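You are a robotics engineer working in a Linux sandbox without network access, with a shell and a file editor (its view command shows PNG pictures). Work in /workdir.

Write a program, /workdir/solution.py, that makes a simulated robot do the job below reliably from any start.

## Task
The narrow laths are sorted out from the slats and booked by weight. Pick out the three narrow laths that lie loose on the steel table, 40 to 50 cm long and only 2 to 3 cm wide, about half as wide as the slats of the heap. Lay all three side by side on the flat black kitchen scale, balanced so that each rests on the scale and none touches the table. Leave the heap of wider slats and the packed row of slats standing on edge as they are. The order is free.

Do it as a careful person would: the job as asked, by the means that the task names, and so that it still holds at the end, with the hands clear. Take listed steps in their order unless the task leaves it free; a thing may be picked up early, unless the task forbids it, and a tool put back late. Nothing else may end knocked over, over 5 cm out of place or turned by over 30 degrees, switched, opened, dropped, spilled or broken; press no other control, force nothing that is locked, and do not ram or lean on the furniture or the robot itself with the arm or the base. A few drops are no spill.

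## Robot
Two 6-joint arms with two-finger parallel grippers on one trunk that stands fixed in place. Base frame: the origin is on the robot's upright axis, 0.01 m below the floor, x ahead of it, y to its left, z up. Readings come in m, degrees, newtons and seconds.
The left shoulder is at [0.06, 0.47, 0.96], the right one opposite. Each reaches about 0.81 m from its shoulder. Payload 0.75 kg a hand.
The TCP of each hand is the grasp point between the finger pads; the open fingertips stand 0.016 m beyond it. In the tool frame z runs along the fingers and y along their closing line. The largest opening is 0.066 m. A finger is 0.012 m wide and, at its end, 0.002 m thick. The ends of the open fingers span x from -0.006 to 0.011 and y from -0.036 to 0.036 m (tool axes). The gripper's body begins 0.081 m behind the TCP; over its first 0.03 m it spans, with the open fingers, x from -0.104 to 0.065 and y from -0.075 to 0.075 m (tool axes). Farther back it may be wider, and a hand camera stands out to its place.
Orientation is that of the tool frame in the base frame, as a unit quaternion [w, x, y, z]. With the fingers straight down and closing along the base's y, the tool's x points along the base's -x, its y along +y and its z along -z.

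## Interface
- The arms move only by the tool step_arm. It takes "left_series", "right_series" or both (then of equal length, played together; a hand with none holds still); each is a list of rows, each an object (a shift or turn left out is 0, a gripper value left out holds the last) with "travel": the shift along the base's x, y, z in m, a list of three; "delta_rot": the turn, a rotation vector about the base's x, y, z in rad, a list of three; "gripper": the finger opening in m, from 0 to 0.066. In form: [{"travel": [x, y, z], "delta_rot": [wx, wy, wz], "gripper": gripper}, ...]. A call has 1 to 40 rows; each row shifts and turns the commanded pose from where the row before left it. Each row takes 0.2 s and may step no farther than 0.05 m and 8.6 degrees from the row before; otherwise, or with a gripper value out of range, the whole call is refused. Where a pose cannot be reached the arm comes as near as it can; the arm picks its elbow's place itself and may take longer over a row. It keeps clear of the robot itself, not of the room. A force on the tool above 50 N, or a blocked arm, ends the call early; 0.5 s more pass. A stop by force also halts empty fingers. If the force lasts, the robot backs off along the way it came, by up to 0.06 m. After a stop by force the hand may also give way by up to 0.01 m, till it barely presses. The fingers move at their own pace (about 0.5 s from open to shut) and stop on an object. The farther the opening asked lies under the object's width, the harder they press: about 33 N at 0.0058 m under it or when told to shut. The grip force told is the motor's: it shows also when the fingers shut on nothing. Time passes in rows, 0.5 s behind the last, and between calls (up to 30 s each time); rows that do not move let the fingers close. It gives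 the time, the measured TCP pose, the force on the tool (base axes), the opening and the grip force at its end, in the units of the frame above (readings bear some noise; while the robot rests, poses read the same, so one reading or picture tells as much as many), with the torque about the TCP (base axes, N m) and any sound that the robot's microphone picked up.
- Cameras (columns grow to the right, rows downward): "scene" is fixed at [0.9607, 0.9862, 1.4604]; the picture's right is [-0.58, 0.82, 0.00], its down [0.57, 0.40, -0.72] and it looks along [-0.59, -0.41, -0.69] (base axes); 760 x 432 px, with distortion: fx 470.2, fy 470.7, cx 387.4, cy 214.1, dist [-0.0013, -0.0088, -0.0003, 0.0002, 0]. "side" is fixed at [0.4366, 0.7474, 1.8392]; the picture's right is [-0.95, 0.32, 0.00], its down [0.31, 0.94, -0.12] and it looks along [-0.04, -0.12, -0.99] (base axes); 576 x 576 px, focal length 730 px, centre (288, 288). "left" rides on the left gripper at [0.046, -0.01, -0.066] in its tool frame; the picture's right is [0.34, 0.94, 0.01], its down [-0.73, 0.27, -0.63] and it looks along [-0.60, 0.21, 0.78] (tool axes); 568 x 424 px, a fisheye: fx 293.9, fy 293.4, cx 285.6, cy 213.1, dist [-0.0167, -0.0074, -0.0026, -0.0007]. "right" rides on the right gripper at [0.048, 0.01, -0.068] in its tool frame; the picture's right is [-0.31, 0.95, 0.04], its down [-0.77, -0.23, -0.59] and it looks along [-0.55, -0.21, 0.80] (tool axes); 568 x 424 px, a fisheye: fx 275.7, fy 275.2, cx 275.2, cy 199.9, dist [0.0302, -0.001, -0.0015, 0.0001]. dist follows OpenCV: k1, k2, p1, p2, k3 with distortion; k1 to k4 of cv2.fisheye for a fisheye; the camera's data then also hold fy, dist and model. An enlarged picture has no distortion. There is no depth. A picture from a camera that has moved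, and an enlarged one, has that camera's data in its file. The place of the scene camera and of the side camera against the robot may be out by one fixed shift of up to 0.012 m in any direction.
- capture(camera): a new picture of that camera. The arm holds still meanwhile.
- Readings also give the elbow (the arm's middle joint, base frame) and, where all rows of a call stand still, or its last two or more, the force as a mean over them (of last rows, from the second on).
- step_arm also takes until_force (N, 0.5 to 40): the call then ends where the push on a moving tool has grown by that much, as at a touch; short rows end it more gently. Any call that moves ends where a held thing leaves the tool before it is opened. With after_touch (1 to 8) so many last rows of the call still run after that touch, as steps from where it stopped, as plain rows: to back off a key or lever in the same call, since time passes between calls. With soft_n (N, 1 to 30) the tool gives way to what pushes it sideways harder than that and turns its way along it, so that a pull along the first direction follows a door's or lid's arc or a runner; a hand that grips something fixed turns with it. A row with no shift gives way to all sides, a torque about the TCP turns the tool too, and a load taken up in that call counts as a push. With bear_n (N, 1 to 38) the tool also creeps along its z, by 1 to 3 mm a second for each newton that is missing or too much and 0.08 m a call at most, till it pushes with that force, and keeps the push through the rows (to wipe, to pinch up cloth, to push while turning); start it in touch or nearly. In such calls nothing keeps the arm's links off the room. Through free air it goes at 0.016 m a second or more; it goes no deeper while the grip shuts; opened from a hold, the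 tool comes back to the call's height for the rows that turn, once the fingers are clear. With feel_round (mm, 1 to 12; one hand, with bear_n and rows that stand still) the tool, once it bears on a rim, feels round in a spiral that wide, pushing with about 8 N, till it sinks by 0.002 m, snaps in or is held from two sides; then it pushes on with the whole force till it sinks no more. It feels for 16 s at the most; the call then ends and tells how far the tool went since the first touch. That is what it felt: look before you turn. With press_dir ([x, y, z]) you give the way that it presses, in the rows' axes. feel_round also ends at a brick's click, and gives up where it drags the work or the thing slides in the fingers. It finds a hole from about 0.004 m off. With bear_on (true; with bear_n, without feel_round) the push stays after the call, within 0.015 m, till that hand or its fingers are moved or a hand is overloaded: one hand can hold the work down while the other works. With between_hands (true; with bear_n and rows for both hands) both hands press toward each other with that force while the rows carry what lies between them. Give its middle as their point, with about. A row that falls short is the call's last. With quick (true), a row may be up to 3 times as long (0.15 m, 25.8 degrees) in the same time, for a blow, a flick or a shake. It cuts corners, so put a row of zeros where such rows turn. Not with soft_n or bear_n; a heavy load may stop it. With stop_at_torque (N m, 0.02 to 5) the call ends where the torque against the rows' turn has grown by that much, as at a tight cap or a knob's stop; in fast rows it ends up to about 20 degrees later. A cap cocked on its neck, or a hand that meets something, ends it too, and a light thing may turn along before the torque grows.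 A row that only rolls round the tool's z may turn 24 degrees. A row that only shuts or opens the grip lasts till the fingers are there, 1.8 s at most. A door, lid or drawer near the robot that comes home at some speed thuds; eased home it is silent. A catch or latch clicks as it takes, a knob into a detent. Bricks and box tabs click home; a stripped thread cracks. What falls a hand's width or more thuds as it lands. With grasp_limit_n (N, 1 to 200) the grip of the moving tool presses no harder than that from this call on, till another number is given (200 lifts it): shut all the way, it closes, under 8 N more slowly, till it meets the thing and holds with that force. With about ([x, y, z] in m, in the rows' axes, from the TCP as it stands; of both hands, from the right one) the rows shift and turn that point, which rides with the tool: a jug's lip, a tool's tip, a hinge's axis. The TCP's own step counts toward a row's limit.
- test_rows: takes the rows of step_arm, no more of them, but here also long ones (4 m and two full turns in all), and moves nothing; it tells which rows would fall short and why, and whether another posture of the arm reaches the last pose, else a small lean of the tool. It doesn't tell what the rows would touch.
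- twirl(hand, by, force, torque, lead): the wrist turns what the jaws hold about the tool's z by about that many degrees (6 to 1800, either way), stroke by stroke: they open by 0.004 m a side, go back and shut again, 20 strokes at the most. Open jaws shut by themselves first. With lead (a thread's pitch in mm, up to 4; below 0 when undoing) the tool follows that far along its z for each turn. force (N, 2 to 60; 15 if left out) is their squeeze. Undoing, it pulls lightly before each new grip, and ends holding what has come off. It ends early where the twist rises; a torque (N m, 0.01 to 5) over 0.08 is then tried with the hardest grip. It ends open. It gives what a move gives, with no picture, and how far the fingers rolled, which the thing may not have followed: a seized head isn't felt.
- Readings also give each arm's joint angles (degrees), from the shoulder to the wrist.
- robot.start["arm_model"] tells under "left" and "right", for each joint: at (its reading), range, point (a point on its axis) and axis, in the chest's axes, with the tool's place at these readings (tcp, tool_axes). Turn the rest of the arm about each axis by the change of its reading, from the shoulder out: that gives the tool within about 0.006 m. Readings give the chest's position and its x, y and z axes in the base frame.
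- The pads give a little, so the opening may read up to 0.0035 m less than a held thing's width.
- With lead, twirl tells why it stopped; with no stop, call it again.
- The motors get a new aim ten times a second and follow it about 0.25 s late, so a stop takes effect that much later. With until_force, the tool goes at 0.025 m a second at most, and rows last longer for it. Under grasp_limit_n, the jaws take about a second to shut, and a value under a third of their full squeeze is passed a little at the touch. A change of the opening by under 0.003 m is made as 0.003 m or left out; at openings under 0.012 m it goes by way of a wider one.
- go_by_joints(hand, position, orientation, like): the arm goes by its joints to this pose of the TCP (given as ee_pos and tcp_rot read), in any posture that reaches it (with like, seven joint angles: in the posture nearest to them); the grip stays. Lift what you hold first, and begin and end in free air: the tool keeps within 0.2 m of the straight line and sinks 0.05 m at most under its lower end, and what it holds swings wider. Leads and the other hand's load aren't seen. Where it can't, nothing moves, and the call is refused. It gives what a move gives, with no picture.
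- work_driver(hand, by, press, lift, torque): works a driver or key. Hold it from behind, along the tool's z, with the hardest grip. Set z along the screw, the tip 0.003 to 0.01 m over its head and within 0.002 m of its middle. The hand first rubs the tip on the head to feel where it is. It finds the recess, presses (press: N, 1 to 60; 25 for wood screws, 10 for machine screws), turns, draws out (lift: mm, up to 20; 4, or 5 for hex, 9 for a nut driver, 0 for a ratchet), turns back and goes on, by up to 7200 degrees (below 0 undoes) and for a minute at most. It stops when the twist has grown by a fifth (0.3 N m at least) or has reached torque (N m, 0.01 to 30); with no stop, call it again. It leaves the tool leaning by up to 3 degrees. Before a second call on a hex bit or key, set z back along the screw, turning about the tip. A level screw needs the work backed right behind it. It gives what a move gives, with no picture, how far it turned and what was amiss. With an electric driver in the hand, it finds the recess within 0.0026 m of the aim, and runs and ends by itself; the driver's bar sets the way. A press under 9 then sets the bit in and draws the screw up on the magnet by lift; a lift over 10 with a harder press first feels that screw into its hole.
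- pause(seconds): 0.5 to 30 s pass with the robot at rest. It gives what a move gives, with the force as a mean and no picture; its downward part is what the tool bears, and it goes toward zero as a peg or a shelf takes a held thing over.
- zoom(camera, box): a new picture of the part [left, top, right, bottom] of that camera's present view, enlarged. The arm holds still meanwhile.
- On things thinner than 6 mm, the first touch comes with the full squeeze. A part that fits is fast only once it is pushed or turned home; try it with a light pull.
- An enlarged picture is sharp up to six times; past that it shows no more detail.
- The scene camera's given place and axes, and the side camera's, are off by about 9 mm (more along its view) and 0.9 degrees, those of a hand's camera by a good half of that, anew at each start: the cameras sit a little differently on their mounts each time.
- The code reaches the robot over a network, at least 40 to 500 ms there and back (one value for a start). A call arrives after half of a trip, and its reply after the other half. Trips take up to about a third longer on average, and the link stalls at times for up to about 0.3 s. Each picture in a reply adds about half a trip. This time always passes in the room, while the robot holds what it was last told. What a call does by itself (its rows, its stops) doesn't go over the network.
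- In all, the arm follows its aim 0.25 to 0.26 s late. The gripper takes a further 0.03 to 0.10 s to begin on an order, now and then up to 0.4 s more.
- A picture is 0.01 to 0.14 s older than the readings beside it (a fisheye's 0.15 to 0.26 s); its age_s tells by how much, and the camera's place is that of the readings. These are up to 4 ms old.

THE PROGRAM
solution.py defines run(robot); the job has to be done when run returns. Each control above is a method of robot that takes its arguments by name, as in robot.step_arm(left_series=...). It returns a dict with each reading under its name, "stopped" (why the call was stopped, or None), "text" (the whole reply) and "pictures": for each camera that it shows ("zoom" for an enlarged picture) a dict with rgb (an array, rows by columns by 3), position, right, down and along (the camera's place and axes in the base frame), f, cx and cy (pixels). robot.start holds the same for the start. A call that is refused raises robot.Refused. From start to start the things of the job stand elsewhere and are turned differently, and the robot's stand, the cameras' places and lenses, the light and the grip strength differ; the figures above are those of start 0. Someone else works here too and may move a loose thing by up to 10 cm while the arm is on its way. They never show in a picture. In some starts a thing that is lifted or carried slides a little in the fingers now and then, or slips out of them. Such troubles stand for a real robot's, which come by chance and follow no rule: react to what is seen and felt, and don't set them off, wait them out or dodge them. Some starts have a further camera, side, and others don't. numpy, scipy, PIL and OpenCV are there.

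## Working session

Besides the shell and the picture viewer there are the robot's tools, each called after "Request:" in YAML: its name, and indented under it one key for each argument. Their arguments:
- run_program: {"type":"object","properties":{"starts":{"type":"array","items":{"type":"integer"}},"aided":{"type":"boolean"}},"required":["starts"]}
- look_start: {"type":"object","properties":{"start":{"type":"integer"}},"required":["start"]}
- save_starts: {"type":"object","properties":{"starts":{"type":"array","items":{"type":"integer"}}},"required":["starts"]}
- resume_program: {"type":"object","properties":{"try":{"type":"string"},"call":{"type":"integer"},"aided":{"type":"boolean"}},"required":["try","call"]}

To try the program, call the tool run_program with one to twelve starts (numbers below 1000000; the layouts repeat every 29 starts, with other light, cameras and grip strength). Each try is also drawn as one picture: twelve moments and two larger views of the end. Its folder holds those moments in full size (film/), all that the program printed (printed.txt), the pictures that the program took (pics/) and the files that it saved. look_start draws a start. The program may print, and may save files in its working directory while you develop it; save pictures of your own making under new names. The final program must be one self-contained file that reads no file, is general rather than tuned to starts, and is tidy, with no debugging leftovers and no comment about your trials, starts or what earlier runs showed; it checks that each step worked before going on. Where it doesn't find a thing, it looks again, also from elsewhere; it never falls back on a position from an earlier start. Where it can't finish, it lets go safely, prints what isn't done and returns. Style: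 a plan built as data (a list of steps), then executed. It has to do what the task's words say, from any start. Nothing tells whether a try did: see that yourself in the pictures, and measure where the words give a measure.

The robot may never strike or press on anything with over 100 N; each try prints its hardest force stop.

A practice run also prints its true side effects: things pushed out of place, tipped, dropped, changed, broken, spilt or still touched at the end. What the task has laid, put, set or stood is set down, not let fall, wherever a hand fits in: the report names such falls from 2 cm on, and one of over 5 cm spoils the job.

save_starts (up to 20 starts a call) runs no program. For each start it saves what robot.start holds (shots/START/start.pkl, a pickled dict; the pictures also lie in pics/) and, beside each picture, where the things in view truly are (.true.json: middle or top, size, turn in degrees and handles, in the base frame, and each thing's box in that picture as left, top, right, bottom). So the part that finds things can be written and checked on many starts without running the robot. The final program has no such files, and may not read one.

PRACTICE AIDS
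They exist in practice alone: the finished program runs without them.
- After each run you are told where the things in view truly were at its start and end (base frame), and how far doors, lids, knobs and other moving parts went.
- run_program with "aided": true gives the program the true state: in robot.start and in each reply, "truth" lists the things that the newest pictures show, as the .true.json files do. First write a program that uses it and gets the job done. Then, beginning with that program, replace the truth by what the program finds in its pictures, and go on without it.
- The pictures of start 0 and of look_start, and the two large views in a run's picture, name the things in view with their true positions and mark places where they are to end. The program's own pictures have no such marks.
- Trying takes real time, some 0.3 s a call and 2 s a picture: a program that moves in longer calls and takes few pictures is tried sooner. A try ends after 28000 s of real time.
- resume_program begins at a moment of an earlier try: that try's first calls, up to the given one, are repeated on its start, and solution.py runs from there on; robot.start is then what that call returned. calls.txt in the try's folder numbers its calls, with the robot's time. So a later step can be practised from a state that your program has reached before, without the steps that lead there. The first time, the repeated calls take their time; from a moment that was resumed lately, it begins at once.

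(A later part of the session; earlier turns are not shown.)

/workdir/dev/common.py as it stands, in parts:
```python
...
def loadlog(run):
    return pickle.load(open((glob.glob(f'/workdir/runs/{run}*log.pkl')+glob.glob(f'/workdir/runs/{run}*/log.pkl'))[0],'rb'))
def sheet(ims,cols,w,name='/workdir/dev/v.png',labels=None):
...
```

View /workdir/dev/v.png

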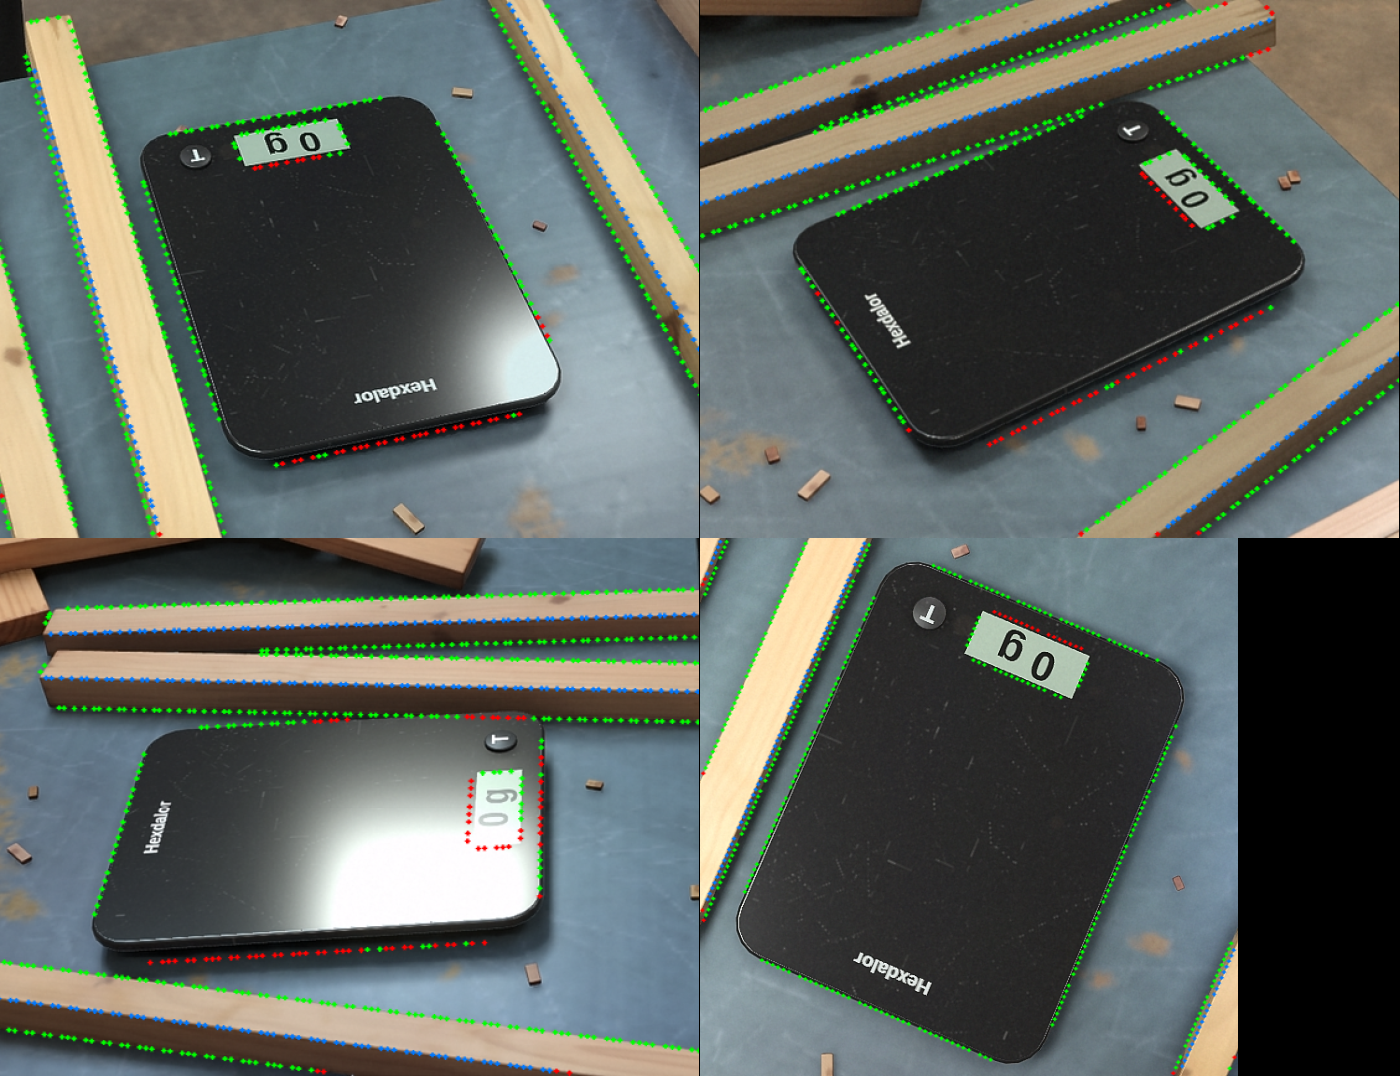

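```bash
cd /workdir; ls; ls dev runs; cat dev/p0_head.py dev/p1_view.py
```

```text
dev
pics
runs
shots
solution.py
start0
dev:
base.py
common.py
fing.py
fing2.py
lib.py
m_hand.png
m_scene0.png
m_scene1.png
m_scene2.png
m_side.png
p0_head.py
p1_view.py
p2_fit.py
p4_kin.py
t1.py
t2.py
t3.py
t4.py
t5.py
v.png

runs:
003_start9
004_start9
005_start0
005_start1
005_start12
005_start19
005_start26
"""Lay the three narrow laths side by side on the kitchen scale."""
import itertools

import cv2
import numpy as np
from scipy import ndimage
from scipy.spatial.transform import Rotation

DEG = np.pi / 180
HANDS = ("left", "right")
UP = np.array([0.0, 0.0, 1.0])
FINGERS_DOWN = np.diag([-1.0, 1.0, -1.0])
BALL = np.array([np.array(p) / np.linalg.norm(p) for p in itertools.product((-1, 0, 1), repeat=3) if any(p)])

# The robot. Finger corners are in tool axes, with y counted from the inner face of the tip.
SHOULDER = {"left": np.array([0.06, 0.47, 0.96]), "right": np.array([0.06, -0.47, 0.96])}
HAND_LENGTH = 0.2
TIP_NEAR, TIP_FAR, TIP_BACK = (0.011, 0.0, 0.016), (0.001, 0.0, 0.016), (0.011, 0.0016, 0.016)
ROOT_NEAR, ROOT_FAR, ROOT_BACK = (0.0231, 0.0047, -0.0388), (-0.0215, 0.0055, -0.053), (0.0226, 0.0225, -0.0378)
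FINGER_BLADE = (TIP_NEAR, TIP_FAR, TIP_BACK, ROOT_NEAR, ROOT_FAR, ROOT_BACK)
FINGER_KNUCKLE = (ROOT_NEAR, ROOT_FAR, ROOT_BACK, (0.029, 0.025, -0.043), (0.030, 0.027, -0.054),
                  (0.030, 0.006, -0.053), (0.023, 0.026, -0.075), (0.023, 0.005, -0.075), (-0.02, 0.005, -0.075))

# First guesses only: all sizes and heights are measured from the pictures.
BENCH_HEIGHT = 0.78
SCALE_SIZE = (0.22, 0.17, 0.018)
LATH_SIZE = (0.45, 0.026, 0.020)


# ---------------------------------------------------------------- geometry

def turn(rotvec):
    return Rotation.from_rotvec(rotvec).as_matrix()


def rotvec_of(matrix):
    return Rotation.from_matrix(matrix).as_rotvec()


def attitude(yaw, pitch=0.0, roll=0.0):
    """Axes of a long thing: x along it, a positive pitch lowers its far end."""
    return Rotation.from_euler("ZYX", [yaw, pitch, roll]).as_matrix()


def half_turn(angle):
    """The angle of an undirected line, within +-90 degrees."""
    return (angle + np.pi / 2) % np.pi - np.pi / 2


def tool_pose(reading, hand):
    w, x, y, z = reading[hand + "_tcp_rot"]
    return np.array(reading[hand + "_ee_pos"]), Rotation.from_quat([x, y, z, w]).as_matrix()


def sample(image, pixels, outside=0.0):
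    """Bilinear lookup at an array of (column, row) pairs."""
    grid = pixels.reshape(len(pixels), -1, 2).astype(np.float32)
    values = cv2.remap(image, grid, None, cv2.INTER_LINEAR, borderValue=(outside,) * 4)
    return values.reshape(pixels.shape[:-1] + image.shape[2:])


def line_samples(a, b, count):
    """Points spread over the segment from a to b, and its direction at each."""
    a, b = np.asarray(a, float), np.asarray(b, float)
    points = a + ((np.arange(count) + 0.5) / count)[:, None] * (b - a)
    return points, np.tile((b - a) / np.linalg.norm(b - a), (count, 1))


class Estimate:
    """Numbers to be fitted, with a Gaussian prior round `mean`."""

    def __init__(self, value, sigma):
        self.value = np.array(value, float)
        self.trust(sigma)

    def trust(self, sigma):
        self.mean = self.value.copy()
        self.sigma = np.broadcast_to(np.array(sigma, float), self.value.shape).copy()


# ---------------------------------------------------------------- pictures

class View:
    """A picture with its camera. `error` shifts and turns the camera about `pivot`."""

    def __init__(self, picture, error, pivot=None):
        self.picture, self.error = picture, error
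        self.given_place = np.array(picture["position"], float)
        self.given_axes = np.array([picture["right"], picture["down"], picture["along"]], float).T
        self.pivot = self.given_place if pivot is None else pivot
        rgb = cv2.GaussianBlur(np.asarray(picture["rgb"], np.float32), (0, 0), 0.7)
        red, blue = rgb[..., 0], rgb[..., 2]
        # Warmth tells wood (above 0) from the scale (0) and the steel (below 0).
        self.tones = np.dstack([(red - blue) / (red + blue + 20), np.log(rgb.mean(axis=2) + 10)])
        self.rgb = rgb
        self.usable = np.zeros(red.shape, np.float32)
        self.usable[2:-2, 2:-2] = 1

    def mounted_place(self):
        return self.given_place

    def place(self):
        shift, twist = self.error.value[:3], self.error.value[3:]
        return self.pivot + shift + turn(twist) @ (self.mounted_place() - self.pivot)

    def project(self, points, errors=None):
        """Pixels of base-frame points; with `errors`, one set for each trial error."""
        error = self.error.value if errors is None else errors
        shift = error[:3] if errors is None else error[:, None, :3]
        local = (points - self.pivot - shift) @ turn(error[..., 3:])
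        return self.lens((local + self.pivot - self.mounted_place()) @ self.given_axes)

    def lens(self, local):
        x, y, z = local[..., 0], local[..., 1], local[..., 2]
        picture = self.picture
        if picture.get("model") == "fisheye":
            k = picture["dist"]
            radius = np.hypot(x, y) + 1e-9
            angle = np.minimum(np.arctan2(radius, z), 1.4)
            a2 = angle * angle
            gain = angle * (1 + a2 * (k[0] + a2 * (k[1] + a2 * (k[2] + a2 * k[3])))) / radius
            gain = np.where(angle < 1.4, gain, 3 / radius)
            x, y = x * gain, y * gain
        else:
            depth = np.maximum(z, 1e-3)
            x, y = np.clip(x / depth, -1.5, 1.5), np.clip(y / depth, -1.5, 1.5)
            if picture.get("dist") is not None:
                k1, k2, p1, p2, k3 = picture["dist"]
                r2 = x * x + y * y
                gain = 1 + r2 * (k1 + r2 * (k2 + r2 * k3))
                x, y = (x * gain + 2 * p1 * x * y + p2 * (r2 + 2 * x * x),
                        y * gain + 2 * p2 * x * y + p1 * (r2 + 2 * y * y))
        return np.stack([picture["cx"] + picture["f"] * x,
                         picture["cy"] + picture.get("fy", picture["f"]) * y], axis=-1)

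    def blank(self, points, margin=0):
        """Leave out of use whatever the convex hull of the points covers."""
        hull = cv2.convexHull(np.round(self.project(points)).astype(np.int32))
        cv2.fillConvexPoly(self.usable, hull, 0)
        if margin:
            cv2.polylines(self.usable, [hull], True, 0, 2 * margin)

    def blank_arm(self, reading, hand):
        tcp, axes = tool_pose(reading, hand)
        elbow, wrist = np.array(reading[hand + "_elbow"]), tcp - HAND_LENGTH * axes[:, 2]
        ahead = self.given_axes[:, 2]
        for a, b, radius in ((SHOULDER[hand], elbow, 0.05), (elbow, wrist, 0.06),
                             (wrist, tcp + axes @ (0, 0, -0.09), 0.05),
                             (tcp + axes @ (0, -0.06, -0.09), tcp + axes @ (0, 0.06, -0.09), 0.04),
                             (tcp + axes @ (0.05, 0, -0.08), tcp + axes @ (-0.09, 0, -0.11), 0.035),
                             (tcp + axes @ (0, 0, -0.06), tcp, 0.04)):
            if min((a - self.given_place) @ ahead, (b - self.given_place) @ ahead) > 2 * radius:
                self.blank(np.vstack([a + radius * BALL, b + radius * BALL]))

    def sees(self, points):
        return sample(self.usable, self.project(points)) > 0.99

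    def slopes(self, points, gradients):
        """How pixel offsets with these gradients depend on the camera's estimates."""
        lever = points - self.pivot - self.error.value[:3]
        return [(self.error, -np.hstack([gradients, np.cross(lever, gradients)]))]


class HandView(View):
    """A hand camera's picture. `error` is how far the tool truly is from its reading,
    `mount` how far the camera sits from its given place on the tool."""

    def __init__(self, picture, reading, hand, error, mount):
        tcp, self.tool_axes = tool_pose(reading, hand)
        super().__init__(picture, error, tcp)
        self.hand, self.mount, self.opening = hand, mount, reading[hand + "_width"]
        self.reading = reading
        rows, columns = np.indices(self.usable.shape)
        self.usable[np.hypot(columns - picture["cx"], rows - picture["cy"]) > 0.47 * self.usable.shape[1]] = 0

    def mounted_place(self):
        return self.given_place + self.tool_axes @ self.mount.value

    def tool(self):
        """The true pose of the tool."""
        return self.pivot + self.error.value[:3], turn(self.error.value[3:]) @ self.tool_axes

    def on_finger(self, points, side):
        tcp, axes = self.tool()
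        return tcp + ((np.asarray(points) + (0, self.opening / 2, 0)) * (1, side, 1)) @ axes.T

    def blank_robot(self):
        for side, part in itertools.product((-1, 1), (FINGER_BLADE, FINGER_KNUCKLE)):
            ends = np.array(list(itertools.combinations(part, 2)))
            self.blank(self.on_finger(np.vstack([part, ends.mean(axis=1)]), side), margin=6)
        self.blank_arm(self.reading, HANDS[1 - HANDS.index(self.hand)])
```

```bash
cd /workdir; cat dev/p2_fit.py dev/p4_kin.py dev/common.py dev/lib.py dev/base.py
```

```text
# ---------------------------------------------------------------- models of the things

WOOD_EDGE, WOOD_CREASE, SCALE_EDGE, DISPLAY_EDGE, FINGER_EDGE = range(5)


def edge_strength(kinds, inside, outside):
    """How well the tones on the two sides of an edge suit its kind; about 1 for a clear edge."""
    warmer, lighter = np.moveaxis(inside - outside, -1, 0)
    wooden = np.clip(np.maximum(inside[..., 0] / 0.06, (inside[..., 1] - 5.2) / 0.2), 0, 1)
    neutral = np.clip((0.2 - inside[..., 0]) / 0.08, 0, 1)
    both_wooden = wooden * np.clip(outside[..., 0] / 0.08, 0, 1)
    return np.choose(kinds, [
        wooden * (np.clip(warmer / 0.16, -0.15, 1.3) + np.clip(lighter / 0.7, 0, 0.7)),
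        both_wooden * np.clip(np.maximum(lighter, -0.5 * lighter) / 0.3, 0, 1.3),
        neutral * (np.clip(warmer / 0.14, -0.1, 0.7) + np.clip(-lighter / 0.7, 0, 1)),
        neutral * np.clip(lighter / 0.7, 0, 1.3),
        np.clip(-lighter / 0.7, 0, 1.3)])


class Outline:
    """Samples on the edges that a view should show of one thing."""

    def __init__(self, view, thing, points, tangents, away, kinds):
        self.view, self.thing = view, thing
        rays = points - view.place()
        outward = np.cross(tangents, rays)
        outward *= (np.sign(np.sum(outward * away, axis=1)) / np.linalg.norm(outward, axis=1))[:, None]
        self.points, self.tangents, self.outward, self.kinds = points, tangents, outward, kinds
        self.pixel_size = np.linalg.norm(rays, axis=1) / view.picture["f"]

    def keep(self, chosen):
        for name in ("points", "tangents", "outward", "kinds", "pixel_size"):
            setattr(self, name, getattr(self, name)[chosen])
        return self

    def thin_out(self, spacing=7.0):
        steps = np.linalg.norm(np.diff(self.view.project(self.points), axis=0), axis=1)
        way = np.concatenate([[0], np.cumsum(np.minimum(steps, spacing))])
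        return self.keep(np.diff(np.floor(way / spacing + 1e-6), prepend=-1) > 0)

    def search(self, reach):
        """Find the pictured edge near each sample, up to `reach` pixels or millimetres off."""
        view = self.view
        pixels = view.project(self.points)
        along = view.project(self.points + 1e-4 * self.tangents) - pixels
        along /= np.linalg.norm(along, axis=1, keepdims=True) + 1e-12
        normals = along[:, ::-1] * (1, -1)
        normals *= np.sign(np.sum(normals * (view.project(self.points + 1e-4 * self.outward) - pixels), axis=1))[:, None]
        self.gradients = np.stack([np.sum(normals * (view.project(self.points + step) - pixels), axis=1) / 1e-4
                                   for step in 1e-4 * np.eye(3)], axis=1)
        reaches = reach * np.clip(0.0007 / self.pixel_size, 1, 2.5)
        span = int(reaches.max()) + 4
        offsets = np.arange(-span, span + 1.0)
        strips = (pixels[:, None, None] + offsets[None, :, None, None] * normals[:, None, None]
                  + np.array([-2, 0, 2])[None, None, :, None] * along[:, None, None])
        tones, rgb = sample(view.tones, strips).mean(axis=2), sample(view.rgb, strips).mean(axis=2)
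        usable = sample(view.usable, strips[:, :, 1]) > 0.99
        strength = edge_strength(self.kinds[:, None], tones[:, :-4], tones[:, 4:]) * usable[:, :-4] * usable[:, 4:]
        offsets = offsets[2:-2]
        change = rgb[:, 3:-1] - rgb[:, 1:-3]
        change = np.hypot(change.mean(axis=2), 1.5 * (change[..., 0] - change[..., 2]))
        peaks = np.zeros(change.shape, bool)
        peaks[:, 1:-1] = (change[:, 1:-1] >= change[:, :-2]) & (change[:, 1:-1] > change[:, 2:])
        distance = np.abs(offsets) / reaches[:, None]
        merit = strength * peaks * (distance <= 1) * (1 - 0.5 * distance)
        best, index = np.clip(np.argmax(merit, axis=1), 1, len(offsets) - 2), np.arange(len(pixels))
        before, at, after = (change[index, best + k] for k in (-1, 0, 1))
        self.offsets = offsets[best] + np.clip((after - before) / (2 * (2 * at - before - after) + 1e-6), -0.5, 0.5)
        self.strengths = np.where(merit[index, best] > 0.15, np.minimum(strength[index, best], 1), 0)
        self.reaches = reaches
        return self


class Block(Estimate):
    """A box over the table: x, y and height of its underside's middle, yaw, pitch, roll, size."""

    def __init__(self, table, pose, size, sigma):
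        super().__init__([*pose, *size], sigma)
        self.table = table

    @property
    def foot(self):
        return self.value[:3] + self.table.value[0] * UP

    @property
    def yaw(self):
        return self.value[3]

    @property
    def axes(self):
        return attitude(*self.value[3:6])

    @property
    def size(self):
        return self.value[6:]

    def at(self, local):
        """Base-frame points from coordinates in units of the size (z from 0 to 1)."""
        return self.foot + (np.asarray(local) * self.size) @ self.axes.T

    def crossing(self, eye, points, margin):
        """Where the ray from the eye to each point enters the box (1 is the point, inf a miss)."""
        start = (eye - self.at((0, 0, 0.5))) @ self.axes
        rays = (points - eye) @ self.axes + 1e-12
        half = self.size / 2 + np.reshape(margin, (-1, 1))
        a, b = (-half - start) / rays, (half - start) / rays
        enter, leave = np.minimum(a, b).max(axis=1), np.maximum(a, b).min(axis=1)
        return np.where((enter < leave) & (leave > 0), enter, np.inf)

    def slopes(self, view, points, gradients):
        axes, lever = self.axes, points - self.foot
        hinges = np.array([UP, attitude(self.yaw)[:, 1], axes[:, 0]]).T
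        own = np.hstack([gradients, np.cross(lever, gradients) @ hinges, (gradients @ axes) * (lever @ axes) / self.size])
        return [(self, own), (self.table, gradients[:, 2:])] + view.slopes(points, gradients)

    def sides(self, eye):
        """For each upright face: its direction, its middle, and whether the eye sees it."""
        local = (eye - self.foot) @ self.axes / self.size
        for normal in np.array([(0, 1, 0), (0, -1, 0), (1, 0, 0), (-1, 0, 0)]):
            yield np.abs(normal[[1, 0, 2]]), normal / 2, local @ normal > 0.5

    def outline_from(self, view, edges):
        parts = []
        for a, b, away, kind in edges:
            a, b = self.at(a), self.at(b)
            points, tangents = line_samples(a, b, max(3, int(np.linalg.norm(b - a) / 0.003)))
            parts.append((points, tangents, np.tile(self.axes @ away, (len(points), 1)), np.full(len(points), kind)))
        return Outline(view, self, *map(np.concatenate, zip(*parts))).thin_out()


class Lath(Block):
    def outline(self, view, things):
        edges = []
        for along, middle, facing in self.sides(view.place()):
            a, b = middle - along * (0.49 if along[0] else 0.35), middle + along * (0.49 if along[0] else 0.35)
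            if facing:
                edges += [(a, b, 2 * middle - UP, WOOD_EDGE), (a + UP, b + UP, 2 * middle - UP, WOOD_CREASE)]
            else:
                edges.append((a + UP, b + UP, 2 * middle + UP, WOOD_EDGE))
        outline = self.outline_from(view, edges)
        crease = outline.kinds == WOOD_CREASE
        face_width = np.abs(outline.outward @ self.axes[:, 2]) * self.size[2] / outline.pixel_size
        clear = view.sees(outline.points) & (~crease | (face_width > 4))
        for other in things:
            if other is not self:
                crossing = other.crossing(view.place(), outline.points, 2 * outline.pixel_size)
                clear &= np.where(crease | isinstance(other, Scale), crossing > 0.97, np.isinf(crossing))
        return outline.keep(clear)


class Scale(Block):
    """Its x runs from the display to the far end. The places below are in units of its size."""
    DISPLAY = (-0.455, -0.33, -0.18, 0.18)
    BUTTON = (-0.39, -0.325, 1.0)
    BASE_INSET, BASE_HEIGHT = 0.97, 0.1

    def outline(self, view, things):
        edges = []
        for along, middle, facing in self.sides(view.place()):
            rim = middle + UP
            if facing:
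                base = middle * self.BASE_INSET + self.BASE_HEIGHT * UP
                lower = np.isinf(self.plate_crossing(view.place(), self.at(base)))
                rim = base if lower else middle + 0.7 * UP
            edges.append((rim - 0.38 * along, rim + 0.38 * along, 2 * middle + (-UP if facing else UP), SCALE_EDGE))
        x0, x1, y0, y1 = self.DISPLAY
        edges += [((x, 0.85 * y0, 1), (x, 0.85 * y1, 1), (s, 0, 0), DISPLAY_EDGE) for x, s in ((x0, -1), (x1, 1))]
        edges += [((x0 + 0.02, y, 1), (x1 - 0.02, y, 1), (0, s, 0), DISPLAY_EDGE) for y, s in ((y0, -1), (y1, 1))]
        outline = self.outline_from(view, edges)
        clear = view.sees(outline.points)
        for other in things:
            if other is not self:
                clear &= np.isinf(other.crossing(view.place(), outline.points, 3 * outline.pixel_size))
        return outline.keep(clear)

    def plate_crossing(self, eye, point):
        plate = Block(self.table, self.value[:6] + 0.7 * self.size[2] * np.eye(6)[2], self.size * (1, 1, 0.3), 1)
        return plate.crossing(eye, point[None], 0)[0]


class Fingers:
    """The fingers of the hand that took the picture; they tell where its camera sits."""

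    @staticmethod
    def outline(view, things):
        parts = []
        for side in (-1, 1):
            middle = view.on_finger(np.mean(FINGER_BLADE, axis=0), side)
            for a, b in ((TIP_NEAR, TIP_FAR), (TIP_FAR, ROOT_FAR), (TIP_BACK, ROOT_BACK)):
                points, tangents = (part[2:-2] for part in line_samples(*view.on_finger([a, b], side), 20))
                parts.append((points, tangents, points - middle, np.full(len(points), FINGER_EDGE)))
        outline = Outline(view, Fingers, *map(np.concatenate, zip(*parts)))
        return outline.keep(view.sees(outline.points))

    @staticmethod
    def slopes(view, points, gradients):
        return [(view.mount, -gradients @ view.tool()[1])]


# ---------------------------------------------------------------- fitting models to pictures

def outlines_of(views, things, chosen=None):
    found = (thing.outline(view, things) for view in views for thing in (things if chosen is None else chosen))
    return [outline for outline in found if len(outline.points) >= 3]


def fit(views, things, free, reaches=(6, 4, 3, 2.5), chosen=None):
    """Adjust the free estimates till the things' outlines lie on the pictured edges."""
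    ends = np.cumsum([len(estimate.value) for estimate in free])
    columns = {id(estimate): slice(end - len(estimate.value), end) for estimate, end in zip(free, ends)}
    sigma = np.concatenate([estimate.sigma for estimate in free])
    for reach in reaches:
        rows, offsets, weights, limits = [], [], [], []
        for outline in outlines_of(views, things, chosen):
            outline.search(reach)
            block = np.zeros((len(outline.points), ends[-1]))
            for estimate, slope in outline.thing.slopes(outline.view, outline.points, outline.gradients):
                if id(estimate) in columns:
                    block[:, columns[id(estimate)]] += slope
            rows.append(block * sigma)
            offsets.append(outline.offsets)
            weights.append(outline.strengths / (1.2 ** 2 + (0.0008 / outline.pixel_size) ** 2))
            limits.append(0.4 * outline.reaches)
        if not rows:
            return
        rows, offsets, weights, limits = map(np.concatenate, (rows, offsets, weights, limits))
        pull = np.concatenate([estimate.mean - estimate.value for estimate in free]) / sigma
        step = np.zeros(ends[-1])
        for widening in (3, 1.5, 1, 1):
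            robust = weights / (1 + ((offsets - rows @ step) / (widening * limits)) ** 2) ** 2
            step = np.linalg.solve((rows.T * robust) @ rows + np.eye(len(step)), rows.T @ (robust * offsets) + pull)
        for estimate in free:
            estimate.value += (step * sigma)[columns[id(estimate)]]


def support(views, things, thing):
    """The share of a thing's visible outline that the pictures confirm, and its sample count."""
    hits = [(outline.search(2.5).strengths > 0.35)[np.isin(outline.kinds, (WOOD_EDGE, SCALE_EDGE, FINGER_EDGE))]
            for outline in outlines_of(views, things, [thing])]
    hits = np.concatenate(hits) if hits else np.zeros(0)
    return (hits.mean() if len(hits) else 0.0), len(hits)


def best_trial(score, start, sigma, count=2500):
    """Random search, narrowing round the best trials; `score` rates many trials at a given coarseness."""
    rng = np.random.default_rng(0)
    best = np.array([start])
    for spread, number, coarseness in ((1.0, count, 1.0), (0.3, count // 2, 0.8), (0.12, 500, 0.5), (0.05, 300, 0.35)):
        trials = best[rng.integers(len(best), size=number)] + spread * sigma * rng.standard_normal((number, len(sigma)))
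        trials = np.vstack([best, trials])
        merit = score(trials, coarseness) - 0.004 * np.sum(((trials - start) / sigma) ** 2, axis=1)
        best = trials[np.argsort(-merit)[:max(5, number // 80)]]
    return best[0]


def contrast_probe(outlines, limit=50):
    """A few samples of each outline: points, outward steps, kinds."""
    parts = []
    for outline in outlines:
        some = np.flatnonzero(np.isin(outline.kinds, (WOOD_EDGE, SCALE_EDGE, FINGER_EDGE)))
        some = some[np.unique(np.linspace(0, len(some) - 1, limit).astype(int))] if len(some) else some
        depth = np.array([0.008, 0, 0.014, 0, 0.003])[outline.kinds[some]]
        parts.append((outline.points[some], outline.outward[some] * depth[:, None], outline.kinds[some]))
    return tuple(map(np.concatenate, zip(*parts)))


def contrast(view, kinds, inner, outer):
    """Mean edge strength for each trial; samples out of sight count as doubtful."""
    usable = sample(view.usable, inner) * sample(view.usable, outer)
    strength = np.minimum(edge_strength(kinds, sample(view.tones, inner), sample(view.tones, outer)), 1.2)
    return np.mean(usable * strength + 0.3 * (1 - usable), axis=1)


def register(view, things, chosen=None):
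    """Search widely for the camera's error that lays the known things on the picture."""
    outlines = outlines_of([view], things, chosen)
    if not outlines:
        return
    points, steps, kinds = contrast_probe(outlines)

    def score(errors, coarseness):
        return contrast(view, kinds, view.project(points - coarseness * steps, errors),
                        view.project(points + coarseness * steps, errors))

    if len(points):
        view.error.value = best_trial(score, view.error.mean, view.error.sigma)


def find_mount(views):
    """Measure where a hand's camera sits, from the outline of its own fingers."""
    mount = views[0].mount
    probes = [contrast_probe([Fingers.outline(view, [])], 96) for view in views]

    def score(shifts, coarseness):
        total = 0
        for view, (points, steps, kinds) in zip(views, probes):
            moved = points - ((shifts - mount.value) @ view.tool()[1].T)[:, None]
            total += contrast(view, kinds, view.project(moved - coarseness * steps), view.project(moved + coarseness * steps))
        return total / len(views)

    mount.value = best_trial(score, mount.mean, mount.sigma, 1000)
    fit(views, [Fingers], [mount], (3, 2, 1.5))


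# ---------------------------------------------------------------- the arms

class Chain:
    """An arm's kinematics, from the robot's own model of it."""

    def __init__(self, start, hand):
        model = start["arm_model"][hand]
        self.hand = hand
        self.joints = [i for i, axis in enumerate(model["axis"]) if np.any(axis)]
        chest = np.array(start["chest position"])
        self.home = np.radians(model["at"])[self.joints]
        self.limits = np.radians(model["range"])[self.joints]
        self.points = np.array(model["point"])[self.joints] + chest
        self.hinges = np.array(model["axis"])[self.joints]
        self.tcp, self.axes = tool_pose(start, hand)

    def angles(self, reading):
        return np.radians(reading[self.hand + "_joint angles"])[self.joints]

    def forward(self, angles):
        """The TCP, the tool's axes and the Jacobian (shift, then turn)."""
        rotation, shift, points, hinges = np.eye(3), np.zeros(3), [], []
        for point, hinge, own in zip(self.points, self.hinges, turn(self.hinges * (angles - self.home)[:, None])):
            points.append(rotation @ point + shift)
            hinges.append(rotation @ hinge)
            rotation = rotation @ own
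            shift = points[-1] - rotation @ point
        tcp = rotation @ self.tcp + shift
        return tcp, rotation @ self.axes, np.hstack([np.cross(hinges, tcp - points), hinges]).T

    def inverse(self, tcp, axes, angles):
        for _ in range(12):
            here, facing, jacobian = self.forward(angles)
            miss = np.concatenate([tcp - here, rotvec_of(axes @ facing.T)])
            if np.abs(miss).max() < 2e-5:
                break
            step = np.linalg.solve(jacobian.T @ jacobian + 1e-4 * np.eye(6), jacobian.T @ miss)
            angles = angles + step * min(1, 0.3 / np.abs(step).max())
        return angles

import pickle, json, glob, os, numpy as np, cv2
def load(s):
    d=pickle.load(open(f'/workdir/shots/{s}/start.pkl','rb'))
    th={}
    for c in d['pictures']:
        f=f'/workdir/shots/{s}/pics/000_{c}.true.json'
        for t in json.load(open(f))['things']:
            th[(t['name'],tuple(t.get('centre',t.get('top',[]))))]=t
    return d,list(th.values())
def loadlog(run):
    return pickle.load(open((glob.glob(f'/workdir/runs/{run}*log.pkl')+glob.glob(f'/workdir/runs/{run}*/log.pkl'))[0],'rb'))
def sheet(ims,cols,w,name='/workdir/dev/v.png',labels=None):
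    h=int(w*ims[0].shape[0]/ims[0].shape[1]); out=[]
    for i,im in enumerate(ims):
        k=min(w/im.shape[1],h/im.shape[0]); t=np.zeros((h,w,3),np.uint8)
        a=cv2.resize(im,(min(w,int(im.shape[1]*k)),min(h,int(im.shape[0]*k))),interpolation=cv2.INTER_AREA); t[:a.shape[0],:a.shape[1]]=a[:,:,::-1]
        if labels is not None: cv2.putText(t,str(labels[i]),(4,18),0,0.6,(0,255,255),2)
        out.append(t)
    while len(out)%cols: out.append(np.zeros((h,w,3),np.uint8))
    cv2.imwrite(name,np.vstack([np.hstack(out[i:i+cols]) for i in range(0,len(out),cols)]))
import sys; sys.path.insert(0,'/workdir/dev')
from common import *
import time
for f in sorted(glob.glob('/workdir/dev/p[0-9]_*.py')): exec(compile(open(f).read(),f,'exec'))
np.set_printoptions(precision=4,suppress=True,linewidth=200)
def draw(view,things,k=1.0,mask=True):
    im=np.ascontiguousarray(view.picture['rgb']).copy()
    if mask: im[view.usable<0.5]=(im[view.usable<0.5]*0.6+np.array([40,0,40])).astype('uint8')
    im=cv2.resize(im,None,fx=k,fy=k,interpolation=cv2.INTER_CUBIC)
    for o in outlines_of([view],things):
        o.search(2.5)
        for p,s,kd in zip(view.project(o.points),o.strengths,o.kinds):
            cv2.circle(im,tuple((((p+0.5)*k-0.5)*4).round().astype(int).tolist()),6,((0,255,0) if kd!=1 else (0,120,255)) if s>0.35 else (255,0,0),-1,cv2.LINE_AA,2)
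    return im
def true_things(th):
    sc=[t for t in th if t['name']=='kitchen scale'][0]
    table=Estimate([sc['foot_top_z'][0]],0.0004)
    out=[Scale(table,[*sc['centre'][:2],0,(sc['yaw']+90)*DEG,0,0],(0.22,0.17,0.018),[4e-4,4e-4,1e-5,.3*DEG,1e-5,1e-5,1e-4,1e-4,1e-4])]
    for t in sorted([t for t in th if t['name']=='narrow lath'],key=lambda t:(t['size'][1],t['size'][0])):
        out.append(Lath(table,[*t['centre'][:2],t['centre'][2]-t['size'][2]/2-table.value[0],half_turn(t['yaw']*DEG),0,0],t['size'],[4e-4,4e-4,5e-4,.3*DEG,.2*DEG,.3*DEG,4e-4,4e-4,4e-4]))
    return table,out
import numpy as np, cv2, pickle, time
from scipy.spatial.transform import Rotation as Rot

DOWN = np.diag([-1.0, 1.0, -1.0])
def quat_R(q): return Rot.from_quat([q[1], q[2], q[3], q[0]]).as_matrix()
def tool_R(yaw, pitch, roll=0.0):
    return Rot.from_euler('ZXY', [yaw, roll, -pitch]).as_matrix() @ DOWN
def pose(r, h): return np.array(r[h + '_ee_pos']), quat_R(r[h + '_tcp_rot'])
def rows_to(p0, R0, p1, R1, step=0.03, turn=7.0, grip=None):
    rv = Rot.from_matrix(R1 @ R0.T).as_rotvec()
    n = int(max(1, np.ceil(np.linalg.norm(p1 - p0) / step), np.ceil(np.degrees(np.linalg.norm(rv)) / turn)))
    row = {'travel': ((p1 - p0) / n).tolist(), 'delta_rot': (rv / n).tolist()}
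    if grip is not None: row['gripper'] = grip
    return [dict(row) for _ in range(n)]
def show(r, h, tag=''):
    p, R = pose(r, h)
    e = Rot.from_matrix(R @ DOWN).as_euler('ZXY', degrees=True)
    print(tag, 't', r['time_s'], h, p.round(4), 'yaw/roll/-pitch', e.round(1), 'F', r[h + '_force'], 'T', r[h + '_ft_torque'], 'w', r[h + '_width'], r[h + '_grasp_force'], 'q', r[h + '_joint angles'], r['stopped'], list(r.get('pictures', {})))
LOG = []
class Ex:
    def __init__(s, robot): s.robot = robot; s.r = robot.start; LOG.append(('start', robot.start, robot.start['pictures'], robot.start.get('truth')))
    def step(s, h, rows, **k):
        s.r = s.robot.step_arm(**{h + '_series': rows}, **k); return s.r
    def go(s, h, p1, R1, n=1, step=0.03, grip=None, **k):
        for i in range(n):
            p, R = pose(s.r, h)
            s.step(h, rows_to(p, R, np.array(p1), R1, step=step, grip=grip) + [{}], **k)
    def grip(s, h, w): s.step(h, [{'gripper': w}, {}])
    def snap(s, tag, *cams):
        pics = {}
        for c in cams:
            r = s.robot.capture(camera=c); pics.update(r['pictures'])
        s.truth = r.get('truth')
        LOG.append((tag, s.r, pics, s.truth))
    def laths(s):
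        for t in s.truth:
            if t['name'] in ('narrow lath', 'kitchen scale'): print('     ', t['size'][:2], t['centre'], t['yaw'], t['tilt'], t['foot_top_z'], end=';')
        print()
    def save(s): pickle.dump(LOG, open('log.pkl', 'wb'))
```

```bash
cd /workdir; cat dev/t5.py; sed -n '/^class Ex/,$p' solution.py | sed -n '18,200p'; cat shots/0/pics/000_scene.true.json | head -c 2500; nproc; free -g
```

```text
from lib import *
ims=[]
for s in (0,12,19):
    L=loadlog(f'005_start{s}/')
    for tag,r,pics,tr in L:
        if tag=='zoomscene' or (tag=='zoomside' and s==0):
            v=View(pics['zoom'],Estimate(np.zeros(6),[.012]*3+[1*DEG]*3)); table,things=true_things(tr)
            register(v,things); fit([v],things,[v.error],(12,8,5,3,2)); im=draw(v,things,mask=False); w=im.shape[1];h=im.shape[0]
            ims.append(im[:,max(0,(w-int(h*1.3))//2):][:,:int(h*1.3)])
sheet(ims[1:]+ims[:1],2,700)
            if t['name'] in ('narrow lath', 'kitchen scale'): print('     ', t['size'][:2], t['centre'], t['yaw'], t['tilt'], t['foot_top_z'], end=';')
        print()
    def save(s): pickle.dump(LOG, open('log.pkl', 'wb'))

MOVES = []
class Ex2(Ex):
    def step(s, h, rows, **k):
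        before = s.r
        Ex.step(s, h, rows, **k)
        MOVES.append((h, rows, {k: v for k, v in s.r.items() if k not in ('truth', 'pictures')}))
        if s.r['stopped']: print('STOP', s.r['stopped'])
def run(robot):
    e = Ex2(robot)
    rad = np.radians
    rng = np.random.default_rng(1)
    S = {'left': np.array([0.06, 0.47, 0.96]), 'right': np.array([0.06, -0.47, 0.96])}
    def reach(h, p, R): return np.linalg.norm(p - 0.2 * R[:, 2] - S[h])
    tr = robot.start['truth']
    sc = [t for t in tr if t['name'] == 'kitchen scale'][0]
    z0 = sc['foot_top_z'][0]
    syaw = rad(sc['yaw'] + 90); A = Rot.from_euler('Z', syaw).as_matrix(); c = np.array(sc['centre'])
    park = {'left': [0.30, 0.47, 1.14], 'right': [0.30, -0.47, 1.14]}
    try:
        for h in S:
            p, R = pose(e.r, h); e.go(h, [p[0], p[1] + 0.3 * (S[h][1] - p[1]) * (abs(p[1]) < 0.2), 1.08], R); e.go(h, park[h], tool_R(0, 0))
        e.snap('clear', 'side', 'scene')
        for h, sg in (('left', 1), ('right', -1)):
            for across in (0.07, -0.075):
                for roll in range(0, 26, 5):
                    B = A @ Rot.from_euler('X', -sg * rad(roll)).as_matrix()
                    p = c + A @ [0, across, 0] + B @ [-0.28, -sg * 0.05, 0.28]; R = B @ tool_R(0, rad(-5))
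                    if reach(h, p, R) < 0.55:
                        e.go(h, p, R); show(e.r, h, 'view'); e.snap('view', h); break
            goals = [(np.array(t['centre']), rad((t['yaw'] + 90) % 180 - 90)) for t in tr if t['name'] == 'narrow lath'] + [(c + [0, 0, 0.02], syaw)]
            first = True
            for g, yaw in goals:
                for d, th, ph in ((0.02, 8, 0), (0.10, 30, 12)):
                    R = tool_R(yaw, rad(th), -sg * rad(ph)); p = g - d * np.array([np.cos(yaw), np.sin(yaw), 0]) + [0, 0, 0.075]
                    if reach(h, p + [0, 0, 0.06], R) > 0.575: continue
                    e.go(h, p + [0, 0, 0.06], R, grip=float(rng.uniform(0.036, 0.066))); e.go(h, p + [0, 0, 0.03], R); e.go(h, p, R); show(e.r, h, 'hover'); e.snap('hover', h)
                    if first:
                        for k in range(8):
                            e.step(h, [{'travel': (rng.normal(size=3) * [0.005, 0.005, 0] + [0, 0, [0.01, 0.02, 0.02, 0.02, -0.01, -0.02, -0.02, -0.01][k]]).tolist(), 'delta_rot': (rng.normal(size=3) * 0.02).tolist()}, {}])
                        first = False
            p, R = pose(e.r, h)
            if p[2] < 1: e.go(h, p + [0, 0, 0.15] - 0.2 * (p - S[h]) * [1, 1, 0], R)
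            e.go(h, park[h], tool_R(0, 0))
        for cam in ('side', 'scene'):
            k = robot.start['pictures'][cam]; d = c - k['position']; half = 0.14 * k['f'] / (d @ k['along'])
            u = k['cx'] + k['f'] * (d @ k['right']) / (d @ k['along']); v = k['cy'] + k['f'] * (d @ k['down']) / (d @ k['along'])
            z = robot.zoom(camera=cam, box=[int(u - half), int(v - half), int(u + half), int(v + half)])
            LOG.append(('zoom' + cam, e.r, z['pictures'], tr))
    finally:
        e.save(); pickle.dump(MOVES, open('moves.pkl', 'wb'))
        print(' ' * 3000)
{"time_s": 0.0, "things": [{"name": "narrow lath", "centre": [0.298, 0.81, 0.801], "size": [0.406, 0.022, 0.021], "yaw": 47.0, "tilt": 0, "foot_top_z": [0.789, 0.814], "box": [465, 163, 559, 317]}, {"name": "kitchen scale", "centre": [0.445, 0.724, 0.798], "size": [0.17, 0.22, 0.018], "yaw": -41.0, "tilt": 0, "foot_top_z": [0.789, 0.807], "box": [373, 209, 491, 311]}, {"name": "narrow lath", "centre": [0.52, 0.636, 0.801], "size": [0.405, 0.028, 0.022], "yaw": 49.0, "tilt": 0, "foot_top_z": [0.789, 0.812], "box": [340, 186, 401, 362]}, {"name": "narrow lath", "centre": [0.558, 0.575, 0.798], "size": [0.5, 0.028, 0.017], "yaw": 51.0, "tilt": 0, "foot_top_z": [0.789, 0.807], "box": [299, 174, 368, 387]}, {"name": "wood crumb", "centre": [0.268, 0.619, 0.791], "size": [0.009, 0.006, 0.003], "yaw": 10.0, "tilt": 0, "foot_top_z": [0.789, 0.792]}, {"name": "kitchen scale tare button", "centre": [0.43, 0.623, 0.809], "handles": [[0.43, 0.623, 0.81]], "moves": "slides", "axis": [0.0, 0.0, -1.0], "now": -0.0, "shut_open": [0.0, 0.002], "box": [384, 222, 393, 230]}, {"name": "wood splinter", "centre": [0.281, 0.711, 0.791], "size": [0.012, 0.006, 0.003], "yaw": -65.0, "tilt": 0, "foot_top_z": [0.789, 0.792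]}, {"name": "stacked slat", "centre": [0.169, 0.825, 0.868], "size": [0.45, 0.019, 0.052], "yaw": 51.0, "tilt": 0, "foot_top_z": [0.841, 0.894], "box": [491, 104, 621, 264]}, {"name": "stacked slat", "centre": [0.139, 0.819, 0.869], "size": [0.402, 0.018, 0.054], "yaw": 51.0, "tilt": 0, "foot_top_z": [0.841, 0.896], "box": [502, 103, 614, 226]}]}2
               total        used        free      shared  buff/cache   available
Mem:               3           0           3           0           0           3
Swap:              0           0           0
```

```bash
cd /workdir/dev; cat > t6.py <<'E'
from lib import *
ims=[];lab=[]
for s in (0,1,12,19,26):
    L=loadlog(f'005_start{s}/')
    print(s,[(t,list(p)) for t,r,p,_ in L])
    for t,r,p,_ in L:
        if t=='view':
            for c in p:
                if c in HANDS: ims.append(p[c]['rgb']);lab.append(f'{s} {c}')
sheet(ims,4,480,labels=lab)
E
python t6.py
```

```text
0 [('start', ['scene', 'right', 'left', 'side']), ('clear', ['side', 'scene']), ('view', ['left']), ('view', ['left']), ('hover', ['left']), ('hover', ['left']), ('hover', ['left']), ('hover', ['left']), ('hover', ['left']), ('hover', ['left']), ('hover', ['left']), ('hover', ['left']), ('zoomside', ['zoom']), ('zoomscene', ['zoom'])]
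1 [('start', ['scene', 'right', 'left', 'side']), ('clear', ['side', 'scene']), ('view', ['left']), ('view', ['left']), ('hover', ['left']), ('hover', ['left']), ('hover', ['left']), ('hover', ['left']), ('hover', ['left']), ('view', ['right']), ('hover', ['right']), ('hover', ['right']), ('zoomside', ['zoom']), ('zoomscene', ['zoom'])]
12 [('start', ['scene', 'right', 'left', 'side']), ('clear', ['side', 'scene']), ('view', ['left']), ('hover', ['left']), ('view', ['right']), ('view', ['right']), ('hover', ['right']), ('hover', ['right']), ('hover', ['right']), ('hover', ['right']), ('hover', ['right']), ('zoomside', ['zoom']), ('zoomscene', ['zoom'])]
19 [('start', ['scene', 'right', 'left', 'side']), ('clear', ['side', 'scene']), ('view', ['right']), ('view', ['right']), ('hover', ['right']), ('hover', ['right']), ('hover', ['right']), ('hover', ['right']), ('hover', ['right']), ('hover', ['right']), ('hover', ['right']), ('zoomside', ['zoom']), ('zoomscene', ['zoom'])]
26 [('start', ['scene', 'right', 'left', 'side']), ('clear', ['side', 'scene']), ('view', ['left']), ('hover', ['left']), ('view', ['right']), ('hover', ['right']), ('hover', ['right']), ('zoomside', ['zoom']), ('zoomscene', ['zoom'])]
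```

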